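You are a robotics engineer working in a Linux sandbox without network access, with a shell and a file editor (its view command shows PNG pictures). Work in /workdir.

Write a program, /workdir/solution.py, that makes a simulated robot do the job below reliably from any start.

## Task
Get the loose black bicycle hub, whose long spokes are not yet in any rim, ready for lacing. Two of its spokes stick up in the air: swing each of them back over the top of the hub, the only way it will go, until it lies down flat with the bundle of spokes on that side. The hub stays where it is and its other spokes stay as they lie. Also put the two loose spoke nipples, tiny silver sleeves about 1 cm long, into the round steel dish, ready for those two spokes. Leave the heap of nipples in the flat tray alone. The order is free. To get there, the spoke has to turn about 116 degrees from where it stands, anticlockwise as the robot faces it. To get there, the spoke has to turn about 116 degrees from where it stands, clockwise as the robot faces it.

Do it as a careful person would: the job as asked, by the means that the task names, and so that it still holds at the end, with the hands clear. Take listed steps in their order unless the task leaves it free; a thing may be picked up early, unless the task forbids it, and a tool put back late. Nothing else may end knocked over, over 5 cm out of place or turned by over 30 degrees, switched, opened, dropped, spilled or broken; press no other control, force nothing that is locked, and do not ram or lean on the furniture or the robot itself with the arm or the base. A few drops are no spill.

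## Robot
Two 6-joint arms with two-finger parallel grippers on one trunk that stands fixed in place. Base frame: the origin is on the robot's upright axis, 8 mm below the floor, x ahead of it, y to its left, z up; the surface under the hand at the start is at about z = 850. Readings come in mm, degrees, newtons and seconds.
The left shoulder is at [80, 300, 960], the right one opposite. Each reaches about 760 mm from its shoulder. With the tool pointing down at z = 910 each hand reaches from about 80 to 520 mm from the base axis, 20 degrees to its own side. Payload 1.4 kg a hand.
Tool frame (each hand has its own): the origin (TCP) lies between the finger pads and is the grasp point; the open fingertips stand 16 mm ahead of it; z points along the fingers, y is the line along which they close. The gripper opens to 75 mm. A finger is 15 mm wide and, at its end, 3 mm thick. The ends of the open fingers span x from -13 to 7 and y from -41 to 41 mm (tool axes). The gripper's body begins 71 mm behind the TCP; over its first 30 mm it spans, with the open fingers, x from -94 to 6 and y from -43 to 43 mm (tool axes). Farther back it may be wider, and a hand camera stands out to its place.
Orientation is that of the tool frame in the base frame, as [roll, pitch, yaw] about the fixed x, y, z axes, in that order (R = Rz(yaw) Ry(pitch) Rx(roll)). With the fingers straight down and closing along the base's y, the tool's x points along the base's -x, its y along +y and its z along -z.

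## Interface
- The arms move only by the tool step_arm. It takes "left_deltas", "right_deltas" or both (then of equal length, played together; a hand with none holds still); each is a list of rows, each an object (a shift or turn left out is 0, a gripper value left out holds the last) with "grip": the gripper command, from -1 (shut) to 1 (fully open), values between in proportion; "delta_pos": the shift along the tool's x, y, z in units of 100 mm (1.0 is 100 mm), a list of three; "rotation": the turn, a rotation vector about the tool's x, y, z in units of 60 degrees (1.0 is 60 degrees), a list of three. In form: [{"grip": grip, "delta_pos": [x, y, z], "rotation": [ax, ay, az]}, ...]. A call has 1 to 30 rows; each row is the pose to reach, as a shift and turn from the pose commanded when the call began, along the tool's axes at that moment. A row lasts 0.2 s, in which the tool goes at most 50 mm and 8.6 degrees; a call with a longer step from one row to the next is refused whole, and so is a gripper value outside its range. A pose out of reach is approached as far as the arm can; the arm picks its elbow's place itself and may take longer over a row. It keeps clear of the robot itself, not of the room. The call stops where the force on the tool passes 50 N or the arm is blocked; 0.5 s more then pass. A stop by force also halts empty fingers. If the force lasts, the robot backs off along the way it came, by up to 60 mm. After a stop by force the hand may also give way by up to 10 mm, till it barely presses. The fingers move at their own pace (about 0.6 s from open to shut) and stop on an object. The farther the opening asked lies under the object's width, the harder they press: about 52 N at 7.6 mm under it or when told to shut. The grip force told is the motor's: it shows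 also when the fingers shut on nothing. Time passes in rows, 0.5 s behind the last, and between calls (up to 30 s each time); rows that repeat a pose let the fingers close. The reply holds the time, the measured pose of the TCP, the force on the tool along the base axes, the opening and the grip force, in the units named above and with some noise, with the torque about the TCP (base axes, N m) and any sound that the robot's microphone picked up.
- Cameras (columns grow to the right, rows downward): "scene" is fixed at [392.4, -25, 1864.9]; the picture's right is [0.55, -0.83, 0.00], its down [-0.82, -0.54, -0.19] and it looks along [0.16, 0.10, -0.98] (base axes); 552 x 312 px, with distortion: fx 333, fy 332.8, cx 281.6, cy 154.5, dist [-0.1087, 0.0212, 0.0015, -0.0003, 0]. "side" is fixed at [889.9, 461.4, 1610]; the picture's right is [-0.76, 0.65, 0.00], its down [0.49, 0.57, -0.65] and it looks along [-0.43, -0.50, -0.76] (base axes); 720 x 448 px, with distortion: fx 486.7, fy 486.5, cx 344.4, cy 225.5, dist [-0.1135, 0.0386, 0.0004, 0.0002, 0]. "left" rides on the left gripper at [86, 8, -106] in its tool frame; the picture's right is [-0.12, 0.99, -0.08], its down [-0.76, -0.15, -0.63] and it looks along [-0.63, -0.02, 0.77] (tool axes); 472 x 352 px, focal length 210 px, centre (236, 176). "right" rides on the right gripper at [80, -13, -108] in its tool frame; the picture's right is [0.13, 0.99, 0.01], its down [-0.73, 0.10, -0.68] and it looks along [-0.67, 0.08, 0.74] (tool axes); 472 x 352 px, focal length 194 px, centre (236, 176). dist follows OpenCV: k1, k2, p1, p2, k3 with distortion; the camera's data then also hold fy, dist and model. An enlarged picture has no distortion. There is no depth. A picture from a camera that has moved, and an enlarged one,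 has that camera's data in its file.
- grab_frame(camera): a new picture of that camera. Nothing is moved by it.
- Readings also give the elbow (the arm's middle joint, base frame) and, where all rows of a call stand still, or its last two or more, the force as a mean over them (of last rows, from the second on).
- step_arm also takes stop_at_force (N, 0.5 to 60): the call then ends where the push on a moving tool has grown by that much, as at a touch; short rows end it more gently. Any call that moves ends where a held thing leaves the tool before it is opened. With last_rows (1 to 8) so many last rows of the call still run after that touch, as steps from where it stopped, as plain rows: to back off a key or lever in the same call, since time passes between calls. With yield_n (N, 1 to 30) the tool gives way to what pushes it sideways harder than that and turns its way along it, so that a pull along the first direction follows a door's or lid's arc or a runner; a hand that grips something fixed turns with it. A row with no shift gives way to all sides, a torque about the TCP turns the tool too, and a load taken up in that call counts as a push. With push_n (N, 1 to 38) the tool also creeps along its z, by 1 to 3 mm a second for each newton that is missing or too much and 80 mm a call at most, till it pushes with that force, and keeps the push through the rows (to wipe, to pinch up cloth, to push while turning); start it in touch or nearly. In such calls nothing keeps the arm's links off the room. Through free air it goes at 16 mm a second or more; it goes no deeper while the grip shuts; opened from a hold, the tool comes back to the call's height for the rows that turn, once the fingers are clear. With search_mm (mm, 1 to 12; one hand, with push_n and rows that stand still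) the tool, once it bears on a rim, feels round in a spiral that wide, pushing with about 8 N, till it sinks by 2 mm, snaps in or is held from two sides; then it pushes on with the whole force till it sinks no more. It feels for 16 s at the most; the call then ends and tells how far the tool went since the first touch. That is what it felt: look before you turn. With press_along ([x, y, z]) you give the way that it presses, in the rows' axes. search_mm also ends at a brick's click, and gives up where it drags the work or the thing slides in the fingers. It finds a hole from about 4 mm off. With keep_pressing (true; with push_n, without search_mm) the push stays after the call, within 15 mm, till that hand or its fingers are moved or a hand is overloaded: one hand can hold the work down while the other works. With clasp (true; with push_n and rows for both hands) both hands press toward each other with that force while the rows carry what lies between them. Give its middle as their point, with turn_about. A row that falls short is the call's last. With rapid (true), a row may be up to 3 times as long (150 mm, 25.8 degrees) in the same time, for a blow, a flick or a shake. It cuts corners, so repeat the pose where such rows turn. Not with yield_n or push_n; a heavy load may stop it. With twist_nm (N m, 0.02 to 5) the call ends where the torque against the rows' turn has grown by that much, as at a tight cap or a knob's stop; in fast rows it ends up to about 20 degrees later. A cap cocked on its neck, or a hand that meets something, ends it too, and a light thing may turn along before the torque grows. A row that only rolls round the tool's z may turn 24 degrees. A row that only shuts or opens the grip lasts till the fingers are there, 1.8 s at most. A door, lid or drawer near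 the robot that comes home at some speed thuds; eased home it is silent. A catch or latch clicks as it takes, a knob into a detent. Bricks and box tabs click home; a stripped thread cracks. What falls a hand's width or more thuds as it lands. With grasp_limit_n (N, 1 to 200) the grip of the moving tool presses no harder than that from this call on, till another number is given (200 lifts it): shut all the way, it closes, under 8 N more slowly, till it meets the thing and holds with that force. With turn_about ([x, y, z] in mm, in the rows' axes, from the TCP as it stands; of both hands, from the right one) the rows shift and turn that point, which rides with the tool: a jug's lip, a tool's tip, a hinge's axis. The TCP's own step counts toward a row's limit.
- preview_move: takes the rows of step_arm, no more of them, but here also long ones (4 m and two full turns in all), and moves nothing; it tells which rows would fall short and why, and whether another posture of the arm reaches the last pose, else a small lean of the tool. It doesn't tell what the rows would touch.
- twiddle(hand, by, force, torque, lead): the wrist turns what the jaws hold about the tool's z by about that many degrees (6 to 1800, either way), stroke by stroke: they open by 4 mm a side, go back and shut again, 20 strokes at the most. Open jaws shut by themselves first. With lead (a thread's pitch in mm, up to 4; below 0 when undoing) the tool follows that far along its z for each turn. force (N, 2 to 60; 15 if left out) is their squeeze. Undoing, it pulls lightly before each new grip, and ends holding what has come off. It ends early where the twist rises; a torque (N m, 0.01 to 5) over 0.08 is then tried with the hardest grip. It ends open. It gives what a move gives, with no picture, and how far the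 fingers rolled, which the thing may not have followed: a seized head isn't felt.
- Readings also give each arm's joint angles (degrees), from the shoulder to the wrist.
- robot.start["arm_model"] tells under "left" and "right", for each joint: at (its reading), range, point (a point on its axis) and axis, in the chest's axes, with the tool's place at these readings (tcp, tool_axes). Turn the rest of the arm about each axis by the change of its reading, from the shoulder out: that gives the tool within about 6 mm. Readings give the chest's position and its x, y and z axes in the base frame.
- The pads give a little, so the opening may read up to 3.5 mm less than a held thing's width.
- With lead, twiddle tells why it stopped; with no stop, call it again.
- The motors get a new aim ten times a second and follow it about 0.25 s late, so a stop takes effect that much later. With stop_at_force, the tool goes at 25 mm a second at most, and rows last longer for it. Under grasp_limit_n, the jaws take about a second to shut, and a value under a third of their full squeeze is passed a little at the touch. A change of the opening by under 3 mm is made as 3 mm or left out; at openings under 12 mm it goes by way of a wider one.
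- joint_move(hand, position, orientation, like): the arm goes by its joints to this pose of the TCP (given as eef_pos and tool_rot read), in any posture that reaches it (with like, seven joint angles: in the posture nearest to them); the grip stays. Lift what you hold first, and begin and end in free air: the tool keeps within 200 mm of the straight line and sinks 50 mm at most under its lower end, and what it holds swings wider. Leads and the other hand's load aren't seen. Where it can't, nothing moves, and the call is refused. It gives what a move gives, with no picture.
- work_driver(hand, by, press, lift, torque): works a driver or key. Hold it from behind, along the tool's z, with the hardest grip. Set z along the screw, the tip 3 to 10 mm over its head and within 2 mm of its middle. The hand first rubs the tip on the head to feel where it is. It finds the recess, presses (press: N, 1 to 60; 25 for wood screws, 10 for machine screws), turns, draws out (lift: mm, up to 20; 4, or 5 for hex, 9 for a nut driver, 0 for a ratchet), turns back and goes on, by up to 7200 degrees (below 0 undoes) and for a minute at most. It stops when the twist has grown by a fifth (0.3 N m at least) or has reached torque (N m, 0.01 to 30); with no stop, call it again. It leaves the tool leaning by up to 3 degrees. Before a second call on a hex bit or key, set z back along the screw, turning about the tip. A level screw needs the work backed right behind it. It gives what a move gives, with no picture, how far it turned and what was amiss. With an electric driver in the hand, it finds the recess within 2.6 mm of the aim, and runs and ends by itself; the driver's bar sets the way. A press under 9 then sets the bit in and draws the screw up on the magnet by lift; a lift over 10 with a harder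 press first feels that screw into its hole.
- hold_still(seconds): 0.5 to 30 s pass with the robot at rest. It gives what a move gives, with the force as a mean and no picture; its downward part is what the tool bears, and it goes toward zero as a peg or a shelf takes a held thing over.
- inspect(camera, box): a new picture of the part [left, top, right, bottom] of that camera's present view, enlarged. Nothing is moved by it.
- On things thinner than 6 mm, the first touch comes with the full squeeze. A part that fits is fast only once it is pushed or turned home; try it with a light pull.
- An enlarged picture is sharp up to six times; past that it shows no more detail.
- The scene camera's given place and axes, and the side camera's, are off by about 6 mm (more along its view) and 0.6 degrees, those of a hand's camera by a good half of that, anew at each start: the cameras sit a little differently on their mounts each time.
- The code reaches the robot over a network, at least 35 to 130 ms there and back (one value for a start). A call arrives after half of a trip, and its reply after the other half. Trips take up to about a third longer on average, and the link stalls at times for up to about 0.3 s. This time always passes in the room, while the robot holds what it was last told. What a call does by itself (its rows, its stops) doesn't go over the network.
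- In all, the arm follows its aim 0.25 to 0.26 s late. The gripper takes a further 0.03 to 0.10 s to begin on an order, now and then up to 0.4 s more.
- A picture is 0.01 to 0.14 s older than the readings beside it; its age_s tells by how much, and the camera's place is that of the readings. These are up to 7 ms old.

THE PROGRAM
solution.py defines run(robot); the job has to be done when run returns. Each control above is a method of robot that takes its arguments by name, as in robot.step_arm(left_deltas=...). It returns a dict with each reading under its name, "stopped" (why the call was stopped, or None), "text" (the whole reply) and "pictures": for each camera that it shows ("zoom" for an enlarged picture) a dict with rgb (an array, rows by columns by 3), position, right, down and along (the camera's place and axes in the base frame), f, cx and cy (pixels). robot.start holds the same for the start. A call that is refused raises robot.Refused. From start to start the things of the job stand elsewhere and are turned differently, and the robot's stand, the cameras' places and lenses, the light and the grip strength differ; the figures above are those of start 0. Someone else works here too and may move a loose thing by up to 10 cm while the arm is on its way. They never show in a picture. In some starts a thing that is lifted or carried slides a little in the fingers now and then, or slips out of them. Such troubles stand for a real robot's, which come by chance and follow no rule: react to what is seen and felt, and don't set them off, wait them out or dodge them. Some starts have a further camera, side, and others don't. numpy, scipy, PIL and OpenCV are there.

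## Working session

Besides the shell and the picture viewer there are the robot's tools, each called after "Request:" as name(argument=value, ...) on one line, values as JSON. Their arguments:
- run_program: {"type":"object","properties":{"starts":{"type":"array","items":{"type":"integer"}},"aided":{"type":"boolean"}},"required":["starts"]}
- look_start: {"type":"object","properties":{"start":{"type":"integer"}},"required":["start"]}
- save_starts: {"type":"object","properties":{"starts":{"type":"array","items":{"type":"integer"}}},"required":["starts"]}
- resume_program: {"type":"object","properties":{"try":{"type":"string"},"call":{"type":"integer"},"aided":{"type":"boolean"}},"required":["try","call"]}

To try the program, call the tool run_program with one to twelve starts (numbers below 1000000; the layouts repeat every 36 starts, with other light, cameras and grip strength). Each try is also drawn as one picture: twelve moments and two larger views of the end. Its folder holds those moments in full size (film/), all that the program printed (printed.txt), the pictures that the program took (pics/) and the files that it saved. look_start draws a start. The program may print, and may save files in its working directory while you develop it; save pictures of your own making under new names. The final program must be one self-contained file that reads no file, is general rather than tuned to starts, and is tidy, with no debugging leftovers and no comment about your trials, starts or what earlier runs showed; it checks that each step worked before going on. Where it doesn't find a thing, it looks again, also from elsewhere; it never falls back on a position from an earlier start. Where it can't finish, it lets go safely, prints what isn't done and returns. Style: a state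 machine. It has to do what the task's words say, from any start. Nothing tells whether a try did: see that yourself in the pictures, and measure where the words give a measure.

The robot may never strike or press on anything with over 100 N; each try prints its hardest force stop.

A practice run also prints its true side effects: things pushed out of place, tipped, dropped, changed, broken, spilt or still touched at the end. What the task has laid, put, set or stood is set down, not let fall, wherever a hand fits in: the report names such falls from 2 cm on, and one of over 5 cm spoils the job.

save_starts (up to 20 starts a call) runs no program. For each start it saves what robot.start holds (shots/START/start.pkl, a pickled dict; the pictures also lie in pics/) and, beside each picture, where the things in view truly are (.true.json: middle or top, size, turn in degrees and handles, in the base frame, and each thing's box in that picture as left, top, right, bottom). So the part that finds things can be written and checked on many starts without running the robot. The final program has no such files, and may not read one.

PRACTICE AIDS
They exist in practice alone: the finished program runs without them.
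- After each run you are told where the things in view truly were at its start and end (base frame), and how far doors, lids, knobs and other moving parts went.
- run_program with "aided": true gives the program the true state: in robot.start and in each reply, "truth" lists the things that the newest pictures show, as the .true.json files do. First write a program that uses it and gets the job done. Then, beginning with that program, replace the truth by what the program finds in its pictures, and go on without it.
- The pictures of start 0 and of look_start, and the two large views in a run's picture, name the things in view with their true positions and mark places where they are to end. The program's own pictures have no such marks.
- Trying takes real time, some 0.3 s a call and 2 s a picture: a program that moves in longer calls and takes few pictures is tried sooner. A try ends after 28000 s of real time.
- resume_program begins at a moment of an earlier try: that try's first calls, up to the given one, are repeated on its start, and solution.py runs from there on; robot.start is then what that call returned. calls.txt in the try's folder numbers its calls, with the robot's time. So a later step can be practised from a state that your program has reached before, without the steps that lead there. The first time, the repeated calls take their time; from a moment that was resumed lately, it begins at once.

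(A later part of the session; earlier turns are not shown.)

```bash
cd /workdir && cat src/10_base.py src/20_hub.py
```

```text
"""Lay the two standing spokes of a loose hub flat and put two loose nipples into the steel dish.

Lengths are in mm and angles in degrees. Poses are 4 x 4 matrices.
"""
import itertools
from collections import Counter, namedtuple
from contextlib import contextmanager

import cv2
import numpy as np
from scipy.ndimage import find_objects, maximum_filter
from scipy.optimize import least_squares
from scipy.spatial.transform import Rotation


# ---------------------------------------------------------------- geometry

UP = np.array([0.0, 0.0, 1.0])


def unit(v):
    v = np.asarray(v, float)
    return v / np.linalg.norm(v, axis=-1, keepdims=True)


def dot(a, b):
    return (a * b).sum(-1)


def sin(angle):
    return np.sin(np.radians(angle))


def cos(angle):
    return np.cos(np.radians(angle))


def atan2(y, x):
    return np.degrees(np.arctan2(y, x))


def wrap(angle):
    return (angle + 180.0) % 360.0 - 180.0


def ramp(value, start, end):
    return np.clip((value - start) / (end - start), 0, 1)


def heading_of(vector):
    return atan2(vector[1], vector[0])


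def level(heading):
    """The level unit vector with this heading."""
    return np.stack([cos(heading), sin(heading), np.zeros_like(heading, float)], -1)


def turn(rotvec):
    return Rotation.from_rotvec(rotvec, degrees=True).as_matrix()


def rotvec(rotation):
    return Rotation.from_matrix(rotation).as_rotvec(degrees=True)


def pose_of(rotation, position):
    rotation, position = np.asarray(rotation), np.asarray(position)
    pose = np.zeros(np.broadcast_shapes(rotation.shape[:-2], position.shape[:-1]) + (4, 4))
    pose[..., :3, :3], pose[..., :3, 3], pose[..., 3, 3] = rotation, position, 1.0
    return pose


def inverse(pose):
    return np.linalg.inv(pose)


def apply(pose, points):
    """Points carried by one pose, or by each of many."""
    points = np.asarray(points, float)
    shift = pose[:3, 3] if pose.ndim == 2 else pose[:, None, :3, 3]
    return points @ np.swapaxes(pose[..., :3, :3], -1, -2) + shift


def shifted(pose, shift):
    return pose_of(pose[..., :3, :3], pose[..., :3, 3] + shift)


def nudged(pose, step):
    """The pose turned about its own origin by step[:3] and shifted by step[3:]."""
    step = np.asarray(step, float)
    return pose_of(turn(step[..., :3]) @ pose[..., :3, :3], pose[..., :3, 3] + step[..., 3:])


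def step_between(start, end):
    """The step that nudges one pose into another."""
    return np.r_[rotvec(end[:3, :3] @ start[:3, :3].T), end[:3, 3] - start[:3, 3]]


def box_corners(xs, ys, zs):
    return np.array(list(itertools.product(xs, ys, zs)), float)


def circle(centre, radius, count=24):
    return centre + radius * level(np.arange(count) * 360.0 / count)


def grid_round(centre, radius, spacing):
    """The points of a level grid within a circle, the nearest to its centre first."""
    steps = spacing * np.arange(-(radius // spacing), radius // spacing + 1)
    offsets = box_corners(steps, steps, (0,))
    distances = np.linalg.norm(offsets, axis=1)
    return centre + offsets[np.argsort(distances)[:np.sum(distances <= radius)]]


# ---------------------------------------------------------------- pictures

TIP = 16.0  # how far the fingertips stand ahead of the TCP
FINGER_SECTIONS = (  # z, least x, greatest x and thickness of a finger, in the tool frame
    (16, -5, 5, 3.3), (0, -17, 5, 6.3), (-10, -24, 5, 8.5), (-20, -31, 5, 12.6), (-40, -60, 6, 23),
    (-52, -94, 7, 32), (-66, -94, 7, 32))


def gripper_parts(gap):
    """The gripper as convex pieces, each given by its corners in the tool frame."""
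    parts = [box_corners((-94, 7), (-44, 44), (-68, -85)), box_corners((-94, -12), (-32, 32), (-85, -150))]
    for side in (-1, 1):
        rings = [box_corners((x0, x1), (side * gap / 2, side * (gap / 2 + thick)), (z,))
                 for z, x0, x1, thick in FINGER_SECTIONS]
        parts += [np.vstack(pair) for pair in zip(rings, rings[1:])]
    return parts


def blur(image, sigma):
    return cv2.GaussianBlur(image, (0, 0), sigma)


def disc(diameter):
    size = max(3, int(diameter) | 1)
    return cv2.getStructuringElement(cv2.MORPH_ELLIPSE, (size, size))


def sample(image, pixels):
    """The image's values at an array of pixels; zero outside it."""
    flat = np.clip(pixels, -9, 9999).astype(np.float32).reshape(-1, 2)
    grid = np.resize(flat, (len(flat) // 1024 + 1, 1024, 2))
    values = cv2.remap(image, grid, None, cv2.INTER_LINEAR).reshape((-1,) + image.shape[2:])
    return values[:len(flat)].reshape(pixels.shape[:-1] + image.shape[2:])


def grain_of(image, faint):
    """The way that edges run at each pixel, as a vector of twice the angle; short where they are faint."""
    dx, dy = (cv2.Sobel(image, -1, *order) / 8 for order in ((1, 0), (0, 1)))
    return np.dstack([dy * dy - dx * dx, -2 * dx * dy]) / (dx * dx + dy * dy + np.float32(faint) ** 2)[..., None]


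def agreement(grain, pixels, runs):
    """How well the grain at these pixels goes along these directions, from -1 to 1."""
    x, y = np.moveaxis(unit(runs + 1e-6), -1, 0)
    return dot(sample(grain, pixels), np.stack([x * x - y * y, 2 * x * y], -1))


def peaks(image, spacing, count):
    """The pixels of the highest local maxima."""
    rows, cols = np.nonzero((image == maximum_filter(image, int(spacing) | 1)) & (image > 0))
    order = np.argsort(-image[rows, cols])[:count]
    return np.stack([cols[order], rows[order]], -1).astype(float)


class View:
    """A picture with its camera; `free` marks the pixels that the robot does not hide."""

    def __init__(self, camera, picture):
        self.camera = camera
        self.rgb = np.asarray(picture["rgb"], np.float32)
        self.size = np.array(self.rgb.shape[1::-1])
        axes = np.array([picture["right"], picture["down"], picture["along"]], float).T
        self.pose = pose_of(Rotation.from_matrix(axes).as_matrix(), picture["position"])
        self.f = float(picture["f"])
        self.centre = np.array([picture["cx"], picture["cy"]], float) - 0.5
        self.radial = picture["dist"][:2] if picture.get("dist") is not None else None
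        self.free = np.ones(self.rgb.shape[:2], np.uint8)

    @property
    def origin(self):
        return self.pose[:3, 3]

    def _bulge(self, plane):
        if self.radial is None:
            return 1.0
        r2 = np.minimum((plane ** 2).sum(-1, keepdims=True), 1.5)
        return 1.0 + r2 * (self.radial[0] + r2 * self.radial[1])

    def pixels(self, points):
        """Where points given in the camera's own frame show."""
        plane = points[..., :2] / np.maximum(points[..., 2:], 1.0)
        return self.centre + self.f * plane * self._bulge(plane)

    def project(self, points):
        return self.pixels(apply(inverse(self.pose), points))

    def rays(self, pixels):
        plane = seen = (np.asarray(pixels, float) - self.centre) / self.f
        for _ in range(4):
            plane = seen / self._bulge(plane)
        return unit(np.concatenate([plane, np.ones_like(plane[..., :1])], -1)) @ self.pose[:3, :3].T

    def on_level(self, pixels, height):
        """Where these pixels lie on the level plane at this height."""
        rays = self.rays(pixels)
        return self.origin + rays * (height - self.origin[2]) / np.minimum(rays[..., 2:], -1e-3)

    def px_per_mm(self, point):
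        return self.f / max((point - self.origin) @ self.pose[:3, 2], 1.0)

    def sees(self, points):
        ahead = (np.asarray(points) - self.origin) @ self.pose[:3, 2] > 20
        return ahead & (sample(self.free.astype(np.float32), self.project(points)) > 0.99)

    def hide(self, corners):
        """Mark what lies behind a convex body with these corners as hidden."""
        own = apply(inverse(self.pose), corners)
        ahead, behind = own[own[:, 2] > 10], own[own[:, 2] <= 10]
        if len(ahead):
            spans = behind[:, None] - ahead
            pixels = self.pixels(np.vstack([ahead, *(ahead + spans * (10 - ahead[:, 2:]) / spans[..., 2:])]))
            cv2.fillConvexPoly(self.free, cv2.convexHull(np.int32(pixels.round())), 0)

    def from_above(self, points, mm):
        """The picture as this camera would show it facing straight down, `mm` to a pixel at the points' level."""
        low, high = points.min(0) - self.origin, points.max(0) - self.origin
        width, height = ((high - low)[:2] / mm).astype(int)
        top = View(self.camera, dict(rgb=np.zeros((height, width, 3)), position=self.origin, right=[1, 0, 0],
                                     down=[0, -1, 0], along=-UP, f=-low[2] / mm, cx=-low[0] / mm, cy=high[1] / mm))
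        places = top.on_level(np.dstack(np.meshgrid(range(width), range(height))), points[:, 2].min())
        top.rgb = sample(blur(self.rgb, max(0.3, 0.35 * mm * self.px_per_mm(points.mean(0)))), self.project(places))
        top.free = np.uint8(self.sees(places))
        return top

# ---------------------------------------------------------------- finding the hub
# Hub frame: the origin is the middle of the axle, x runs along the axle and z points up.
# The hub's sizes are nominal; its true scale is measured.

SPOKE_LENGTH = 280.0
SPOKE_THICKNESS = 2.0
HOLE_RADIUS = 23.6
FLANGE_RADIUS = 29.0
AXLE_HEIGHT = 33.2  # above the bench; the hub rests on a cloth
CLOTH_EDGE = -60.0
HOLE_ROWS = (  # x of the spoke heads, angle of the first hole, and how far each lying spoke splays along x
    (-33.8, 10, (-19.1, -26.2, -20.2, -15.4, -11.0, -6.7, -1.1, -1.8, -10.0)),
    (-28.8, 230, (0.3, 0.6, 1.6, 2.8, 4.0, 5.2, 5.1, 3.5)),
    (28.8, 20, (-3.5, -5.0, -5.1, -4.0, -2.8, -1.7, -0.5, -0.4)),
    (33.8, 0, (15.1, 19.4, 27.3, 19.7, 13.5, 7.2, 0.5, 2.2, 8.5)))
FLAT_ANGLE = 94.5  # from upright, when a spoke's tip is on the cloth
GOOD_MATCH, GOOD_STANCE = 0.55, 0.4
WORKSPACE = np.array([[200.0, -650.0, 620.0], [900.0, 650.0, 1000.0]])


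def hole(x, angle):
    return np.array([x, HOLE_RADIUS * cos(angle), HOLE_RADIUS * sin(angle)])


def lying_spokes():
    """Head and tip of each spoke of the two bundles."""
    for x, first, splays in HOLE_ROWS:
        for i, splay in enumerate(splays):
            head = hole(x, first + 40 * i)
            along = SPOKE_LENGTH * sin(splay)
            drop = (1.0 - FLANGE_RADIUS if x + along > CLOTH_EDGE else 1.0 - AXLE_HEIGHT) - head[2]
            out = np.sqrt(SPOKE_LENGTH ** 2 - along ** 2 - drop ** 2)
            yield head, head + [along, out if head[1] > 1 else -out, drop]


class Spoke:
    """A spoke to be laid. Its angle counts from upright toward the side it is to lie on, its splay toward x."""

    def __init__(self, name, x, hole_angle, stop):
        self.name, self.head = name, hole(x, hole_angle)
        self.side = np.sign(self.head[1])
        self.stop = stop  # the angle at which it leans on the flange
        self.splay = -2.0 * np.sign(x)

    def direction(self, angle, splay):
        return np.stack(np.broadcast_arrays(sin(splay), cos(splay) * sin(angle) * self.side,
                                            cos(splay) * cos(angle)), -1)

    def point(self, angle, splay, reach=SPOKE_LENGTH):
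        return self.head + np.asarray(reach, float)[..., None] * self.direction(angle, splay)


BUNDLES = np.array(list(lying_spokes()))
SPOKES = (Spoke("near", -28.8, 190, -31.9), Spoke("far", 28.8, 340, -21.7))
HUB_BODY = np.array([[x, r * cos(a), r * sin(a)] for x, r in ((-70, 11), (-34, 30), (34, 30), (70, 11))
                     for a in range(0, 360, 30)])


def along_lines(lines, shares):
    return (lines[:, :1] + (lines[:, 1:] - lines[:, :1]) * np.asarray(shares)[:, None]).reshape(-1, 3)


def darkness(view, width):
    """By what share each pixel is darker than its surroundings, in stripes up to this wide."""
    grey = blur(view.rgb[..., :2].mean(-1), 0.5) + 12.0
    dark = 1.0 - grey / cv2.morphologyEx(grey, cv2.MORPH_CLOSE, disc(width))
    return dark * cv2.erode(view.free, disc(5))


class HubMatcher:
    """Fits the hub's outline of thin dark spokes to one picture.

    A placing is the hub's pose in the camera's frame, at the hub's nominal size.
    """

    def __init__(self, view, distance, lines):
        self.view, self.lines = view, lines
        self.zoom = view.f / distance
        self.thin = darkness(view, max(5, 9 * self.zoom))
        self.thick = blur(darkness(view, min(75 * self.zoom, 61)), max(1.0, 6 * self.zoom))
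        self.grain = grain_of(blur(self.thin, max(0.5, 0.6 * self.zoom)), 0.03 / max(1.0, self.zoom))

    def guesses_anywhere(self):
        """Placings of a level hub on each dark spot that has thin lines round it."""
        view = self.view
        spots = peaks(self.thick * blur(np.linalg.norm(self.grain, axis=-1), 60 * self.zoom), 25 * self.zoom, 40)
        offsets = (view.rays(spots)[:, None] * np.geomspace(200, 2000, 32)[:, None]).reshape(-1, 3)
        fits = np.zeros(len(offsets), bool)
        for scale in (0.85, 1.0, 1.15):
            places = view.origin + scale * offsets
            fits |= ((places > WORKSPACE[0]) & (places < WORKSPACE[1])).all(-1)
        poses = pose_of(turn(np.arange(-90, 90, 6)[:, None] * UP)[:, None], view.origin + offsets[fits])
        return inverse(view.pose) @ poses.reshape(-1, 4, 4)

    def _rough_scores(self, placings, grain):
        """How well the picture's grain runs along the spokes, with a dark body between them."""
        view, lines = self.view, self.lines
        pixels = view.pixels(apply(placings, along_lines(lines, (0.25, 0.5, 0.72, 0.92, 1.2))))
        pixels = pixels.reshape(len(placings), len(lines), -1, 2)
        fits = agreement(grain, pixels, pixels[:, :, 2:3] - pixels[:, :, 1:2]).mean(1)
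        body = sample(self.thick, view.pixels(apply(placings, [[-30, 0, 0], [0, 0, 0], [30, 0, 0]]))).mean(-1)
        return fits @ [0.25, 0.25, 0.25, 0.25, -0.3] + 0.25 * body

    def _shortlist(self, placings, count):
        """The best few placings that differ from each other, improved by random search."""
        rng = np.random.default_rng(0)
        grain = blur(self.grain, max(1.0, 7 * self.zoom))
        scores = np.concatenate([self._rough_scores(placings[i:i + 2000], grain)
                                 for i in range(0, len(placings), 2000)])
        marks = self.view.pixels(apply(placings, [[0, -280, 0], [0, 280, 0], [0, 0, 0]]))
        for _ in range(count):
            index = scores.argmax()
            best = placings[index]
            scores[np.linalg.norm(marks - marks[index], axis=-1).max(-1) < 30 * self.zoom] = -9
            for spread in (1.0, 0.7, 0.4):
                steps = rng.normal(size=(200, 6)) * spread * [2.5, 2.5, 2.5, 8, 8, 0]
                steps[:, 3:] += rng.normal(size=(200, 1)) * spread * 0.04 * best[:3, 3]
                elite = np.argsort(-self._rough_scores(nudged(best, steps), grain))[:10]
                best = nudged(best, steps[elite].mean(0))
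            yield best

    def _refine(self, placing, coarseness, rounds):
        """Gauss-Newton steps that make a drawing of the spokes agree with the picture."""
        view = self.view
        spacing = max(1.0, coarseness * self.zoom)
        points = along_lines(self.lines, np.linspace(0.1, 1.0, int(np.clip(400 * self.zoom / spacing, 40, 300))))
        pixels = view.pixels(apply(placing, points))
        low, high = np.maximum(pixels.min(0) - 8 * spacing, 0), np.minimum(pixels.max(0) + 8 * spacing, view.size - 1)
        width, height = ((high - low) / spacing).astype(int)
        if min(width, height) < 12:
            return placing, 0.0
        grid = low + spacing * np.dstack(np.meshgrid(np.arange(width), np.arange(height)))

        def cover(pose):
            own = apply(pose, points).reshape(len(self.lines), -1, 3)
            at = (view.pixels(own) - low) / spacing
            ink = np.linalg.norm(np.gradient(at, axis=1), axis=-1) * SPOKE_THICKNESS * view.f / spacing
            inside = (own[..., 2] > 30) & ((at >= 0) & (at < [width - 1, height - 1])).all(-1)
            at, ink = at[inside], ink[inside] / own[..., 2][inside]
            cell = at.astype(int)
            (a, b), index = (at - cell).T, cell @ [1, width]
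            shares = np.r_[ink * (1 - a) * (1 - b), ink * a * (1 - b), ink * (1 - a) * b, ink * a * b]
            sums = np.bincount(np.r_[index, index + 1, index + width, index + width + 1], shares, width * height)
            return 1 - np.exp(-blur(sums.reshape(height, width).astype(np.float32), 0.7))

        def band(image):
            return blur(image, 0.8) - blur(image, 3.0)

        region = cv2.dilate(np.uint8(cover(placing) > 0.02), disc(7))
        cv2.fillConvexPoly(region, cv2.convexHull(np.int32((view.pixels(apply(placing, HUB_BODY)) - low) / spacing)), 0)
        region = region * cv2.erode(sample(view.free, grid), disc(5)) > 0
        if region.sum() < 100:
            return placing, 0.0
        seen = unit(band(sample(blur(self.thin, 0.5 * spacing), grid))[region] + 1e-9)

        def drawn(pose):
            return unit(band(cover(pose))[region] + 1e-9)

        mm = 0.3 * spacing / self.zoom
        probes = np.diag([0.4 * mm] * 3 + [mm] * 3)
        probes[5, 3:] = placing[:3, 3] * mm / 150
        now = drawn(placing)
        for _ in range(rounds):
            slopes = np.array([drawn(nudged(placing, probe)) - now for probe in probes])
            normal = slopes @ slopes.T
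            step = np.linalg.solve(normal + (0.002 * np.trace(normal) + 1e-12) * np.eye(6),
                                   slopes @ (seen - now * (now @ seen))) @ probes
            trials = [(drawn(pose), pose) for pose in (nudged(placing, gain * step) for gain in (1, 2.5, 6))]
            then, pose = max(trials, key=lambda trial: trial[0] @ seen)
            if (then - now) @ seen < 2e-4:
                break
            now, placing = then, pose
        return placing, float(now @ seen)

    def best(self, guesses, *favourites):
        """The placing that fits best, starting from these guesses, and its correlation with the picture."""
        found = (np.eye(4), 0.0)
        for placing in itertools.chain(favourites, self._shortlist(guesses, 5) if len(guesses) else ()):
            for coarseness in (6.0, 3.0, 1.5, 1.0):
                placing, score = self._refine(placing, coarseness, 12)
            if score > found[1]:
                found = (placing, score)
            if score > 0.75:
                break
        return found


def spoke_evidence(view, placing, spoke, angles, splays):
    """For each stance of a spoke, along how many pixels a thin dark line shows there, and along how many it could."""
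    telling = cv2.erode(view.free, disc(9))
    lying = np.array([*BUNDLES, *([other.head, other.point(FLAT_ANGLE, other.splay)] for other in SPOKES)])
    width = 3 + 4 * view.f / np.linalg.norm(placing[:3, 3])
    cv2.polylines(telling, np.int32(view.pixels(apply(placing, lying)).round()), False, 0, int(width))
    own = apply(placing, spoke.point(angles[..., None], splays[..., None], np.linspace(50, 272, 60)))
    pixels = view.pixels(own)
    run = np.gradient(pixels, axis=-2) + 1e-6
    aside = unit(run)[..., ::-1] * [-1, 1] * (2.0 + 0.7 * SPOKE_THICKNESS * view.f / np.maximum(own[..., 2:], 30))
    light = blur(np.log(view.rgb[..., :2].mean(-1) + 12.0), 0.7)
    middle, sides = sample(light, pixels), np.minimum(sample(light, pixels + aside), sample(light, pixels - aside))
    lengths = np.minimum(np.linalg.norm(run, axis=-1), 3) * sample(telling, pixels)
    lengths *= (own[..., 2] > 30) & (sides > np.median(light) - 0.45)
    return dot(lengths, ramp(sides - middle, 0.02, 0.07)), lengths.sum(-1)


def raised_stance(sights, spoke):
    """The angle and splay at which a spoke stands in these (view, placing) pairs, or None if it is down.

    Unheld, it can only lean on its stop or balance upright.
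    """
    splays = spoke.splay + np.arange(-36, 36.1, 0.3)
    best, stance = GOOD_STANCE, None
    for low, high in ((spoke.stop, spoke.stop), (-6, 6)):
        angles = np.arange(low - 0.9, high + 1, 0.3)
        shown, possible = np.stack([spoke_evidence(*sight, spoke, *np.meshgrid(angles, splays)) for sight in sights], 1)
        scores = (maximum_filter(shown, (1, 7, 7)).sum(0) / (maximum_filter(possible, (1, 7, 7)).sum(0) + 60))[:, 3:-3]
        row, column = np.unravel_index(scores.argmax(), scores.shape)
        P('spoke', spoke.name, '%.2f %.1f %.1f' % (scores.max(), angles[3 + column], splays[row]))  # DEV
        if scores.max() > best:
            best, stance = scores.max(), (angles[3 + column], splays[row])
    return stance
```

```bash
cd /workdir && cat src/30_mount.py src/35_dish.py src/37_nipple.py src/50_kin.py
```

```text
# ---------------------------------------------------------------- finding the fingers

def mount_shift(view, tool, gap):
    """How far a hand camera sits from its stated place (tool axes), judged by the outline of the open fingers.

    Also returns how clearly the outline shows, from 0 to 1.
    """
    z, back, front, thick = np.transpose(FINGER_SECTIONS[:4])
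    edge = np.r_[np.c_[front, gap / 2 + thick, z][::-1], [[front[0], gap / 2, z[0]]], np.c_[back, 0 * z + gap / 2, z]]
    lines = np.concatenate([np.stack([e[:-1], e[1:]], 1) for e in (edge, edge[::-1] * [1, -1, 1])])
    zoom = view.px_per_mm(tool[:3, 3])
    run = unit(np.diff(view.project(apply(tool, lines)), axis=1))
    outward = np.repeat(run[:, 0, ::-1] * [-1, 1], 8, axis=0)
    points = along_lines(lines, np.linspace(0.06, 0.94, 8))
    light = np.log(view.rgb.max(-1) + 10.0)
    shift, scores = np.zeros(3), np.zeros(1)
    for step, count in ((2.0, 8), (0.6, 5), (0.2, 5)):
        trials = shift + step * box_corners(*[range(-count, count + 1)] * 3)
        pixels = view.project(apply(tool, points - trials[:, None]))
        soft, reach = blur(light, max(0.6, 0.4 * step * zoom)), outward * max(0.7, 0.6 * step) * zoom
        scores = np.tanh(1.5 * (sample(soft, pixels + reach) - sample(soft, pixels - reach))).mean(-1)
        shift = trials[scores.argmax()]
    return shift, scores.max()



# ---------------------------------------------------------------- finding the dish

DISH_SIZE, DISH_DOUBT = np.array([76.5, 43.5]), np.array([5.0, 3.0])  # nominal radius and height
FLOOR_RADIUS, FLOOR_HEIGHT = 0.85, 0.34  # as shares of the rim's
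RIM_BEAD = 2.5
GOOD_DISH, GOOD_KNOWN_DISH = 0.29, 0.2


class Dish:
    def __init__(self, centre, radius, height):
        self.centre, self.radius, self.height = centre, radius, height  # the centre is on the bench

    @property
    def floor(self):
        return self.centre + FLOOR_HEIGHT * self.height * UP

    def outline(self, margin):
        return np.vstack([circle(self.centre + z * UP, self.radius + margin) for z in (0, self.height)])

    def beyond_rim(self, points):
        return np.linalg.norm((points - self.centre)[..., :2], axis=-1) - self.radius


def find_dish(view, places, size, doubt, good):
    """The dish near one of these places on the bench, told by the gleaming edges of its rim and floor, or None."""
    view = view.from_above(np.r_[places - [130, 130, 0], places + [130, 130, 0]], 2.0)
    light = np.log(view.rgb.mean(-1) + 15.0)
    detail = blur(light, 0.6) - blur(light, 1.5)
    sharp = np.dstack([grain_of(detail, 0.008), np.tanh(detail / 0.04)]) * cv2.erode(view.free, disc(9))[..., None]
    soft, ring = blur(sharp, 1.5), circle(np.zeros(3), 1.0, 60)

    def scores(dishes, marks):
        centre, radius, height = dishes[:, None, :3], dishes[:, None, 3:4], dishes[:, None, 4:]
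        rim = centre + radius * ring + height * UP
        floor = centre + FLOOR_RADIUS * radius * ring + FLOOR_HEIGHT * height * UP
        entry = floor + (view.origin - floor) * (rim - floor)[..., 2:] / (view.origin - floor)[..., 2:] - centre
        inside = np.linalg.norm(entry[..., :2], axis=-1) < radius[..., 0] - 2
        shown = inside | (dot(entry, ring) > radius[..., 0] + 2)
        pixels = view.project(np.stack([rim, floor]))
        fit = agreement(marks[..., :2], pixels, np.roll(pixels, 1, -2) - np.roll(pixels, -1, -2))
        gleam = sample(marks[..., 2], pixels)
        oddness = ((dishes[:, 3:] - size) / doubt) ** 2
        return ((fit[0] + gleam[0] + fit[1] * shown + gleam[1] * inside).sum(-1) / (2.0 + shown + inside).sum(-1)
                - 0.01 * oddness.sum(-1))

    groups = [np.c_[places, np.tile(size + doubt * [more, 0], (len(places), 1))] for more in (-1, 0, 1)]
    dishes, rough = np.vstack(groups), np.concatenate([scores(group, soft) for group in groups])
    rng, found = np.random.default_rng(0), None
    for _ in range(8):
        dish = dishes[rough.argmax()]
        rough[np.linalg.norm(dishes - dish, axis=1) < 10] = -9
        for spread in (1.5, 1.0, 0.8, 0.5, 0.3, 0.15):
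            trials = dish + rng.normal(size=(400, 5)) * spread * [3, 3, 0, *(0.6 * doubt)]
            dish = trials[np.argsort(-scores(trials, soft if spread >= 1 else sharp))[:5]].mean(0)
        score = scores(dish[None], sharp)[0]
        if score > good:
            found, good = Dish(dish[:3], *dish[3:]), score
            found.score = score  # DEV
    P('dish', view.camera, found and ('%.2f' % good, found.centre, round(found.radius), round(found.height)))  # DEV
    return found


# ---------------------------------------------------------------- finding the nipples

NIPPLE_RADIUS = 2.8
NIPPLE_SIZE = np.array([12.5, 5.5])
CLEAR_LIKENESS, FAINT_LIKENESS = 0.25, 0.01  # in the dish, a nipple runs together with its mirror image


class Nipple:
    def __init__(self, position, heading, likeness):
        self.position, self.heading, self.likeness = position, heading, likeness  # the position is under its middle

    def opening(self, heading):
        """How wide fingers that close along this heading open to come down on both sides of it."""
        return 22 + 9 * abs(cos(heading - self.heading))


def find_nipples(view, area, least_likeness):
    """The nipples on the level patch that these points span: small, oblong and far sharper than what they lie on."""
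    mm = np.clip(1.6 / view.px_per_mm(area.mean(0)), 0.22, 0.4)
    view = view.from_above(area + NIPPLE_RADIUS * UP, mm)
    light = np.log(view.rgb.mean(-1) + 15.0)
    sharpness = np.sqrt(blur((blur(light, 0.8) - blur(light, 1.6)) ** 2, 1.5))
    hidden = cv2.erode(view.free, disc(7), borderValue=0) == 0
    _, labels = cv2.connectedComponents(
        cv2.morphologyEx(np.uint8(sharpness > 0.026), cv2.MORPH_CLOSE, disc(2 / mm)) | hidden)
    nipples = []
    for label, box in enumerate(find_objects(labels), 1):
        patch = labels[box] == label
        if not 40 < patch.sum() * mm ** 2 < 250 or hidden[box][patch].any():
            continue
        points = view.on_level(np.argwhere(patch)[:, ::-1] + [box[1].start, box[0].start],
                               area[0, 2] + NIPPLE_RADIUS)
        spreads, axes = np.linalg.eigh(np.cov(points[:, :2].T))
        misfit = (np.sqrt(13 * spreads[::-1]) - 5 * mm - NIPPLE_SIZE) / [4.0, 3.0]
        likeness = np.exp(-0.5 * misfit @ misfit) * ramp(np.percentile(sharpness[box][patch], 90), 0.03, 0.06)
        if likeness > least_likeness / 3: P('patch', view.camera, points.mean(0), np.sqrt(13 * spreads[::-1]), '%.3f %.2f' % (np.percentile(sharpness[box][patch], 90), likeness))  # DEV
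        if likeness > least_likeness:
            nipples.append(Nipple(points.mean(0) - NIPPLE_RADIUS * UP, heading_of(axes[:, 1]), likeness))
    return nipples

# ---------------------------------------------------------------- the arms

WIDEST_GAP = 75.0
PLINTH = np.array([[0.0, 0.0, 828.0], [180.0, 435.0, 35.0]])  # middle and half sizes of the plate under the arms
GENTLE = 14.0  # the length of a row in close work
STRAIGHTEST_ELBOW = 12.0
JOINT_LAG = np.array([0.2, 0.6, 0.4, 0.25, 0.3, 0.3])  # first guess at what friction holds back
JOINT_DOUBT = np.array([0.7, 0.8, 1.0, 2.5, 2.5, 2.5])  # how far a joint may be from its reading
JOINT_RESOLUTION = np.array([0.05, 0.05, 0.06, 0.1, 0.12, 0.3])


def tool_axes(forward, closing):
    """The tool's rotation with its fingers along `forward`, closing as nearly as may be along `closing`."""
    z = unit(forward)
    x = unit(np.cross(closing, z))
    return np.stack(np.broadcast_arrays(x, np.cross(z, x), z), -1)


def pointing(heading, dip):
    """The direction with this heading that points `dip` below the level."""
    return level(heading) * cos(dip)[..., None] - UP * sin(dip)[..., None]


class Linkage:
    """An arm in closed form: a turntable, three parallel hinges, a sideways hinge and a roll."""

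    def __init__(self, model, chest):
        used = np.linalg.norm(model["axis"], axis=1) > 0.5
        points = apply(chest, model["point"])[used]
        axes = np.array(model["axis"])[used] @ chest[:3, :3].T
        home = chest @ pose_of(np.transpose(model["tool_axes"]), model["tcp"])
        knuckle = points[5] + axes[5] * dot(points[4] - points[5], axes[5])
        self.foot = np.r_[points[0, :2], points[1, 2]]
        self.lengths = np.linalg.norm(np.diff([self.foot, *points[1:4], knuckle], axis=0), axis=1)
        self.knuckle = apply(inverse(home), knuckle)
        joints = self.joints(home)
        own_axes = [step_between(self.pose(joints), self.pose(joints + step))[:3] for step in np.eye(6)]
        travel = np.array(model["range"])[used] - np.array(model["at"])[used, None]
        self.limits = np.sort(joints[:, None] + np.sign(dot(axes, np.array(own_axes)))[:, None] * travel)
        self.limits[2, 0] = STRAIGHTEST_ELBOW

    def joints(self, pose):
        """The joint angles for a tool pose or many. Out of reach, the elbow bends below zero."""
        offset, upper, fore, link = self.lengths
        x, z = pose[..., :3, 0], pose[..., :3, 2]
        knuckle = pose[..., :3, :3] @ self.knuckle + pose[..., :3, 3]
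        heading = atan2(knuckle[..., 1] - self.foot[1], knuckle[..., 0] - self.foot[0])
        out, across = level(heading), level(heading + 90)
        hinge = unit(np.cross(across, z))
        along = np.cross(hinge, across)
        span = knuckle - link * along - self.foot - offset * out
        stretch = (dot(span, span) - upper ** 2 - fore ** 2) / (2 * upper * fore)
        bend = np.degrees(np.arccos(np.clip(stretch, -1, 1)) - np.maximum(stretch - 1, 0))
        lift = atan2(dot(span, out), span[..., 2]) - atan2(fore * sin(bend), upper + fore * cos(bend))
        pitch = 90 + atan2(-along[..., 2], dot(along, out))
        return np.stack([heading, lift, bend, pitch - lift - bend, atan2(dot(z, across), dot(z, along)),
                         atan2(dot(np.cross(hinge, x), z), dot(hinge, x))], -1)

    def skeleton(self, joints):
        """Where the elbow, the wrist and the knuckle are, and the tool's axes."""
        offset, upper, fore, link = self.lengths
        heading, lift, bend, pitch, swing, roll = np.moveaxis(np.asarray(joints, float), -1, 0)
        along, across = pointing(heading, lift + bend + pitch - 90), level(heading + 90)
        elbow = self.foot + offset * level(heading) + upper * pointing(heading, lift - 90)
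        wrist = elbow + fore * pointing(heading, lift + bend - 90)
        hinge = np.cross(across, along)
        z = cos(swing)[..., None] * along + sin(swing)[..., None] * across
        x = cos(roll)[..., None] * hinge + sin(roll)[..., None] * np.cross(z, hinge)
        return (elbow, wrist, wrist + link * along), np.stack([x, np.cross(z, x), z], -1)

    def pose(self, joints):
        (_, _, knuckle), axes = self.skeleton(joints)
        return pose_of(axes, knuckle - axes @ self.knuckle)

    def margin(self, joints):
        """How many degrees are left to the nearest joint limit."""
        return np.minimum(joints - self.limits[:, 0], self.limits[:, 1] - joints).min(-1)


class Setback(Exception):
    """A step did not work as planned."""


class Arm:
    """One arm. Its methods take and give true poses, which differ from the readings by `errors`."""

    def __init__(self, rig, name):
        self.rig, self.name = rig, name
        start = rig.robot.start
        self.linkage = Linkage(start["arm_model"][name],
                               pose_of(np.transpose(start["chest axes"]), start["chest position"]))
        self.side = np.sign(self.linkage.foot[1])
        self.errors = np.zeros(9)  # offsets of the six joints, and a shift of the whole arm
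        self.mount = np.zeros(3)  # offset of the hand camera along the tool's axes
        self.command = self.home = self.reading
        self.lag = np.outer([-1, 1], JOINT_LAG)  # command minus reading, after a joint went down or up

    @property
    def reading(self):
        readings = self.rig.readings
        return pose_of(Rotation.from_euler("xyz", readings[self.name + "_tool_rot"], degrees=True).as_matrix(),
                       readings[self.name + "_eef_pos"])

    @property
    def pose(self):
        return self.corrected(self.reading, self.errors)

    @property
    def gap(self):
        return self.rig.readings[self.name + "_finger_gap"]

    @property
    def chain(self):
        """Where the elbow, the wrist, the knuckle and the palm are."""
        return [*self.linkage.skeleton(self.linkage.joints(self.pose))[0], apply(self.pose, [0, 0, -70])]

    @property
    def lowest(self):
        """The height of the lowest corner of the fingertips."""
        return apply(self.pose, box_corners((-5, 5), (-self.gap / 2 - 2, self.gap / 2 + 2), (TIP,)))[:, 2].min()

    def corrected(self, reading, errors):
        return shifted(self.linkage.pose(self.linkage.joints(reading) + errors[:6]), errors[6:])

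    def joints_for(self, pose):
        """What the joints read when the tool is truly at this pose."""
        return self.linkage.joints(shifted(pose, -self.errors[6:])) - self.errors[:6]

    def margin(self, pose):
        return self.linkage.margin(self.joints_for(pose))

    def follow(self, poses, gap=None, stride=40.0):
        """Go through the poses at up to `stride` a row, leading each joint by what its friction holds back.

        `gap` is the opening for the whole way, or one for each pose.
        """
        poses = np.reshape(poses, (-1, 4, 4))
        if self.margin(poses)[-1] < 0:
            raise Setback(f"the {self.name} hand cannot reach its goal")
        at, command = self.linkage.joints(np.array([self.reading, self.command]))
        lead, ways, rows = command - at, np.zeros(6), []
        for goal, opening in zip(self.joints_for(poses), np.broadcast_to(gap, len(poses))):
            moves = np.abs(goal - at) > JOINT_RESOLUTION
            ways = np.where(moves, np.sign(goal - at), ways)
            lead = np.select([ways < 0, ways > 0], self.lag, lead)
            goal = np.where(moves, goal, at)
            count = self._rows_between(at, goal, stride)
            for joints in np.linspace(at, goal, count + 1)[1:] + lead:
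                joints = np.clip(joints, *(self.linkage.limits + [0.7, -0.7]).T)
                parts = np.linspace(command, joints, self._rows_between(command, joints, stride + 6) + 1)[1:]
                rows += [(pose, opening) for pose in self.linkage.pose(parts)]
                command = joints
            at = goal
        self._play(rows)
        lead = np.clip(command - self.linkage.joints(self.reading), -2.5, 2.5)
        self.lag = np.where([ways < 0, ways > 0], (lead + self.lag) / 2, self.lag)

    def _rows_between(self, start, end, stride):
        poses = self.linkage.pose(np.linspace(start, end, 5))
        steps = 4 * np.array([step_between(a, b) for a, b in zip(poses, poses[1:])])
        return max(1, int(np.ceil((np.linalg.norm(steps.reshape(-1, 2, 3), axis=-1) / [8.0, stride]).max())))

    def _play(self, rows, **options):
        for first in range(0, len(rows), 30):
            batch, deltas = rows[first:first + 30], []
            for pose, opening in batch:
                step = inverse(self.command) @ pose
                deltas.append({"delta_pos": (step[:3, 3] / 100).tolist(),
                               "rotation": (rotvec(step[:3, :3]) / 60).tolist()})
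                if opening is not None:
                    deltas[-1]["grip"] = float(2 * opening / WIDEST_GAP - 1)
            reply = self.rig.call("step_arm", **{self.name + "_deltas": deltas}, **options)
            self.command = batch[-1][0]
            if reply["stopped"] or "out of reach" in reply["text"]:
                self._rebase()
                raise Setback(f"the {self.name} hand stopped short: {reply['stopped'] or 'out of reach'}")

    def _rebase(self):
        """After a stop the commanded pose is unknown, so command the pose that the arm is in."""
        self.command, self.lag = self.reading, np.outer([-1, 1], JOINT_LAG)
        self.rig.call("joint_move", hand=self.name, position=list(self.rig.readings[self.name + "_eef_pos"]),
                      orientation=list(self.rig.readings[self.name + "_tool_rot"]))

    def settle(self, pose, tolerance):
        """Go gently to a pose nearby and take up what friction leaves short."""
        for _ in range(5):
            self.follow(pose, stride=GENTLE / 2)
            if np.linalg.norm(self.pose[:3, 3] - pose[:3, 3]) < tolerance:
                break

    def slide(self, shift):
        """Go gently straight by a shift, or as far that way as the joints allow."""
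        poses = shifted(self.pose, np.linspace(0, shift, 2 + int(np.linalg.norm(shift) / GENTLE))[1:])
        poses = poses[np.cumprod(self.margin(poses) > 0) > 0]
        if len(poses):
            self.follow(poses, stride=GENTLE)

    def touch_down(self, pose, doubt):
        """Sink toward a pose whose height is in doubt, in small steps, until the fingertips rest on something."""
        for height in (doubt + 8, doubt):
            self.follow(shifted(pose, height * UP), stride=GENTLE / 2)
        heights = []
        for height in np.arange(doubt - 2.5, -doubt - 14, -2.5):
            goal, lag = shifted(pose, height * UP), self.lag
            self.follow(goal, stride=2.0)
            heights.append(self.pose[2, 3])
            P('  step', height, step_between(goal, self.pose)[3:], self.rig.readings[self.name + '_ft_force'][2])  # DEV
            if heights[-1] > goal[2, 3] + 1:
                self.lag = lag  # it may be more than friction that holds the hand back
            if heights[-1] > goal[2, 3] + 6 and len(heights) > 3 and heights[-4] - heights[-1] < 1:
                return
        raise Setback(f"the {self.name} hand felt nothing under it")

    def grip(self, gap, **options):
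        self._play([(self.command, gap)] * 6, **options)
```

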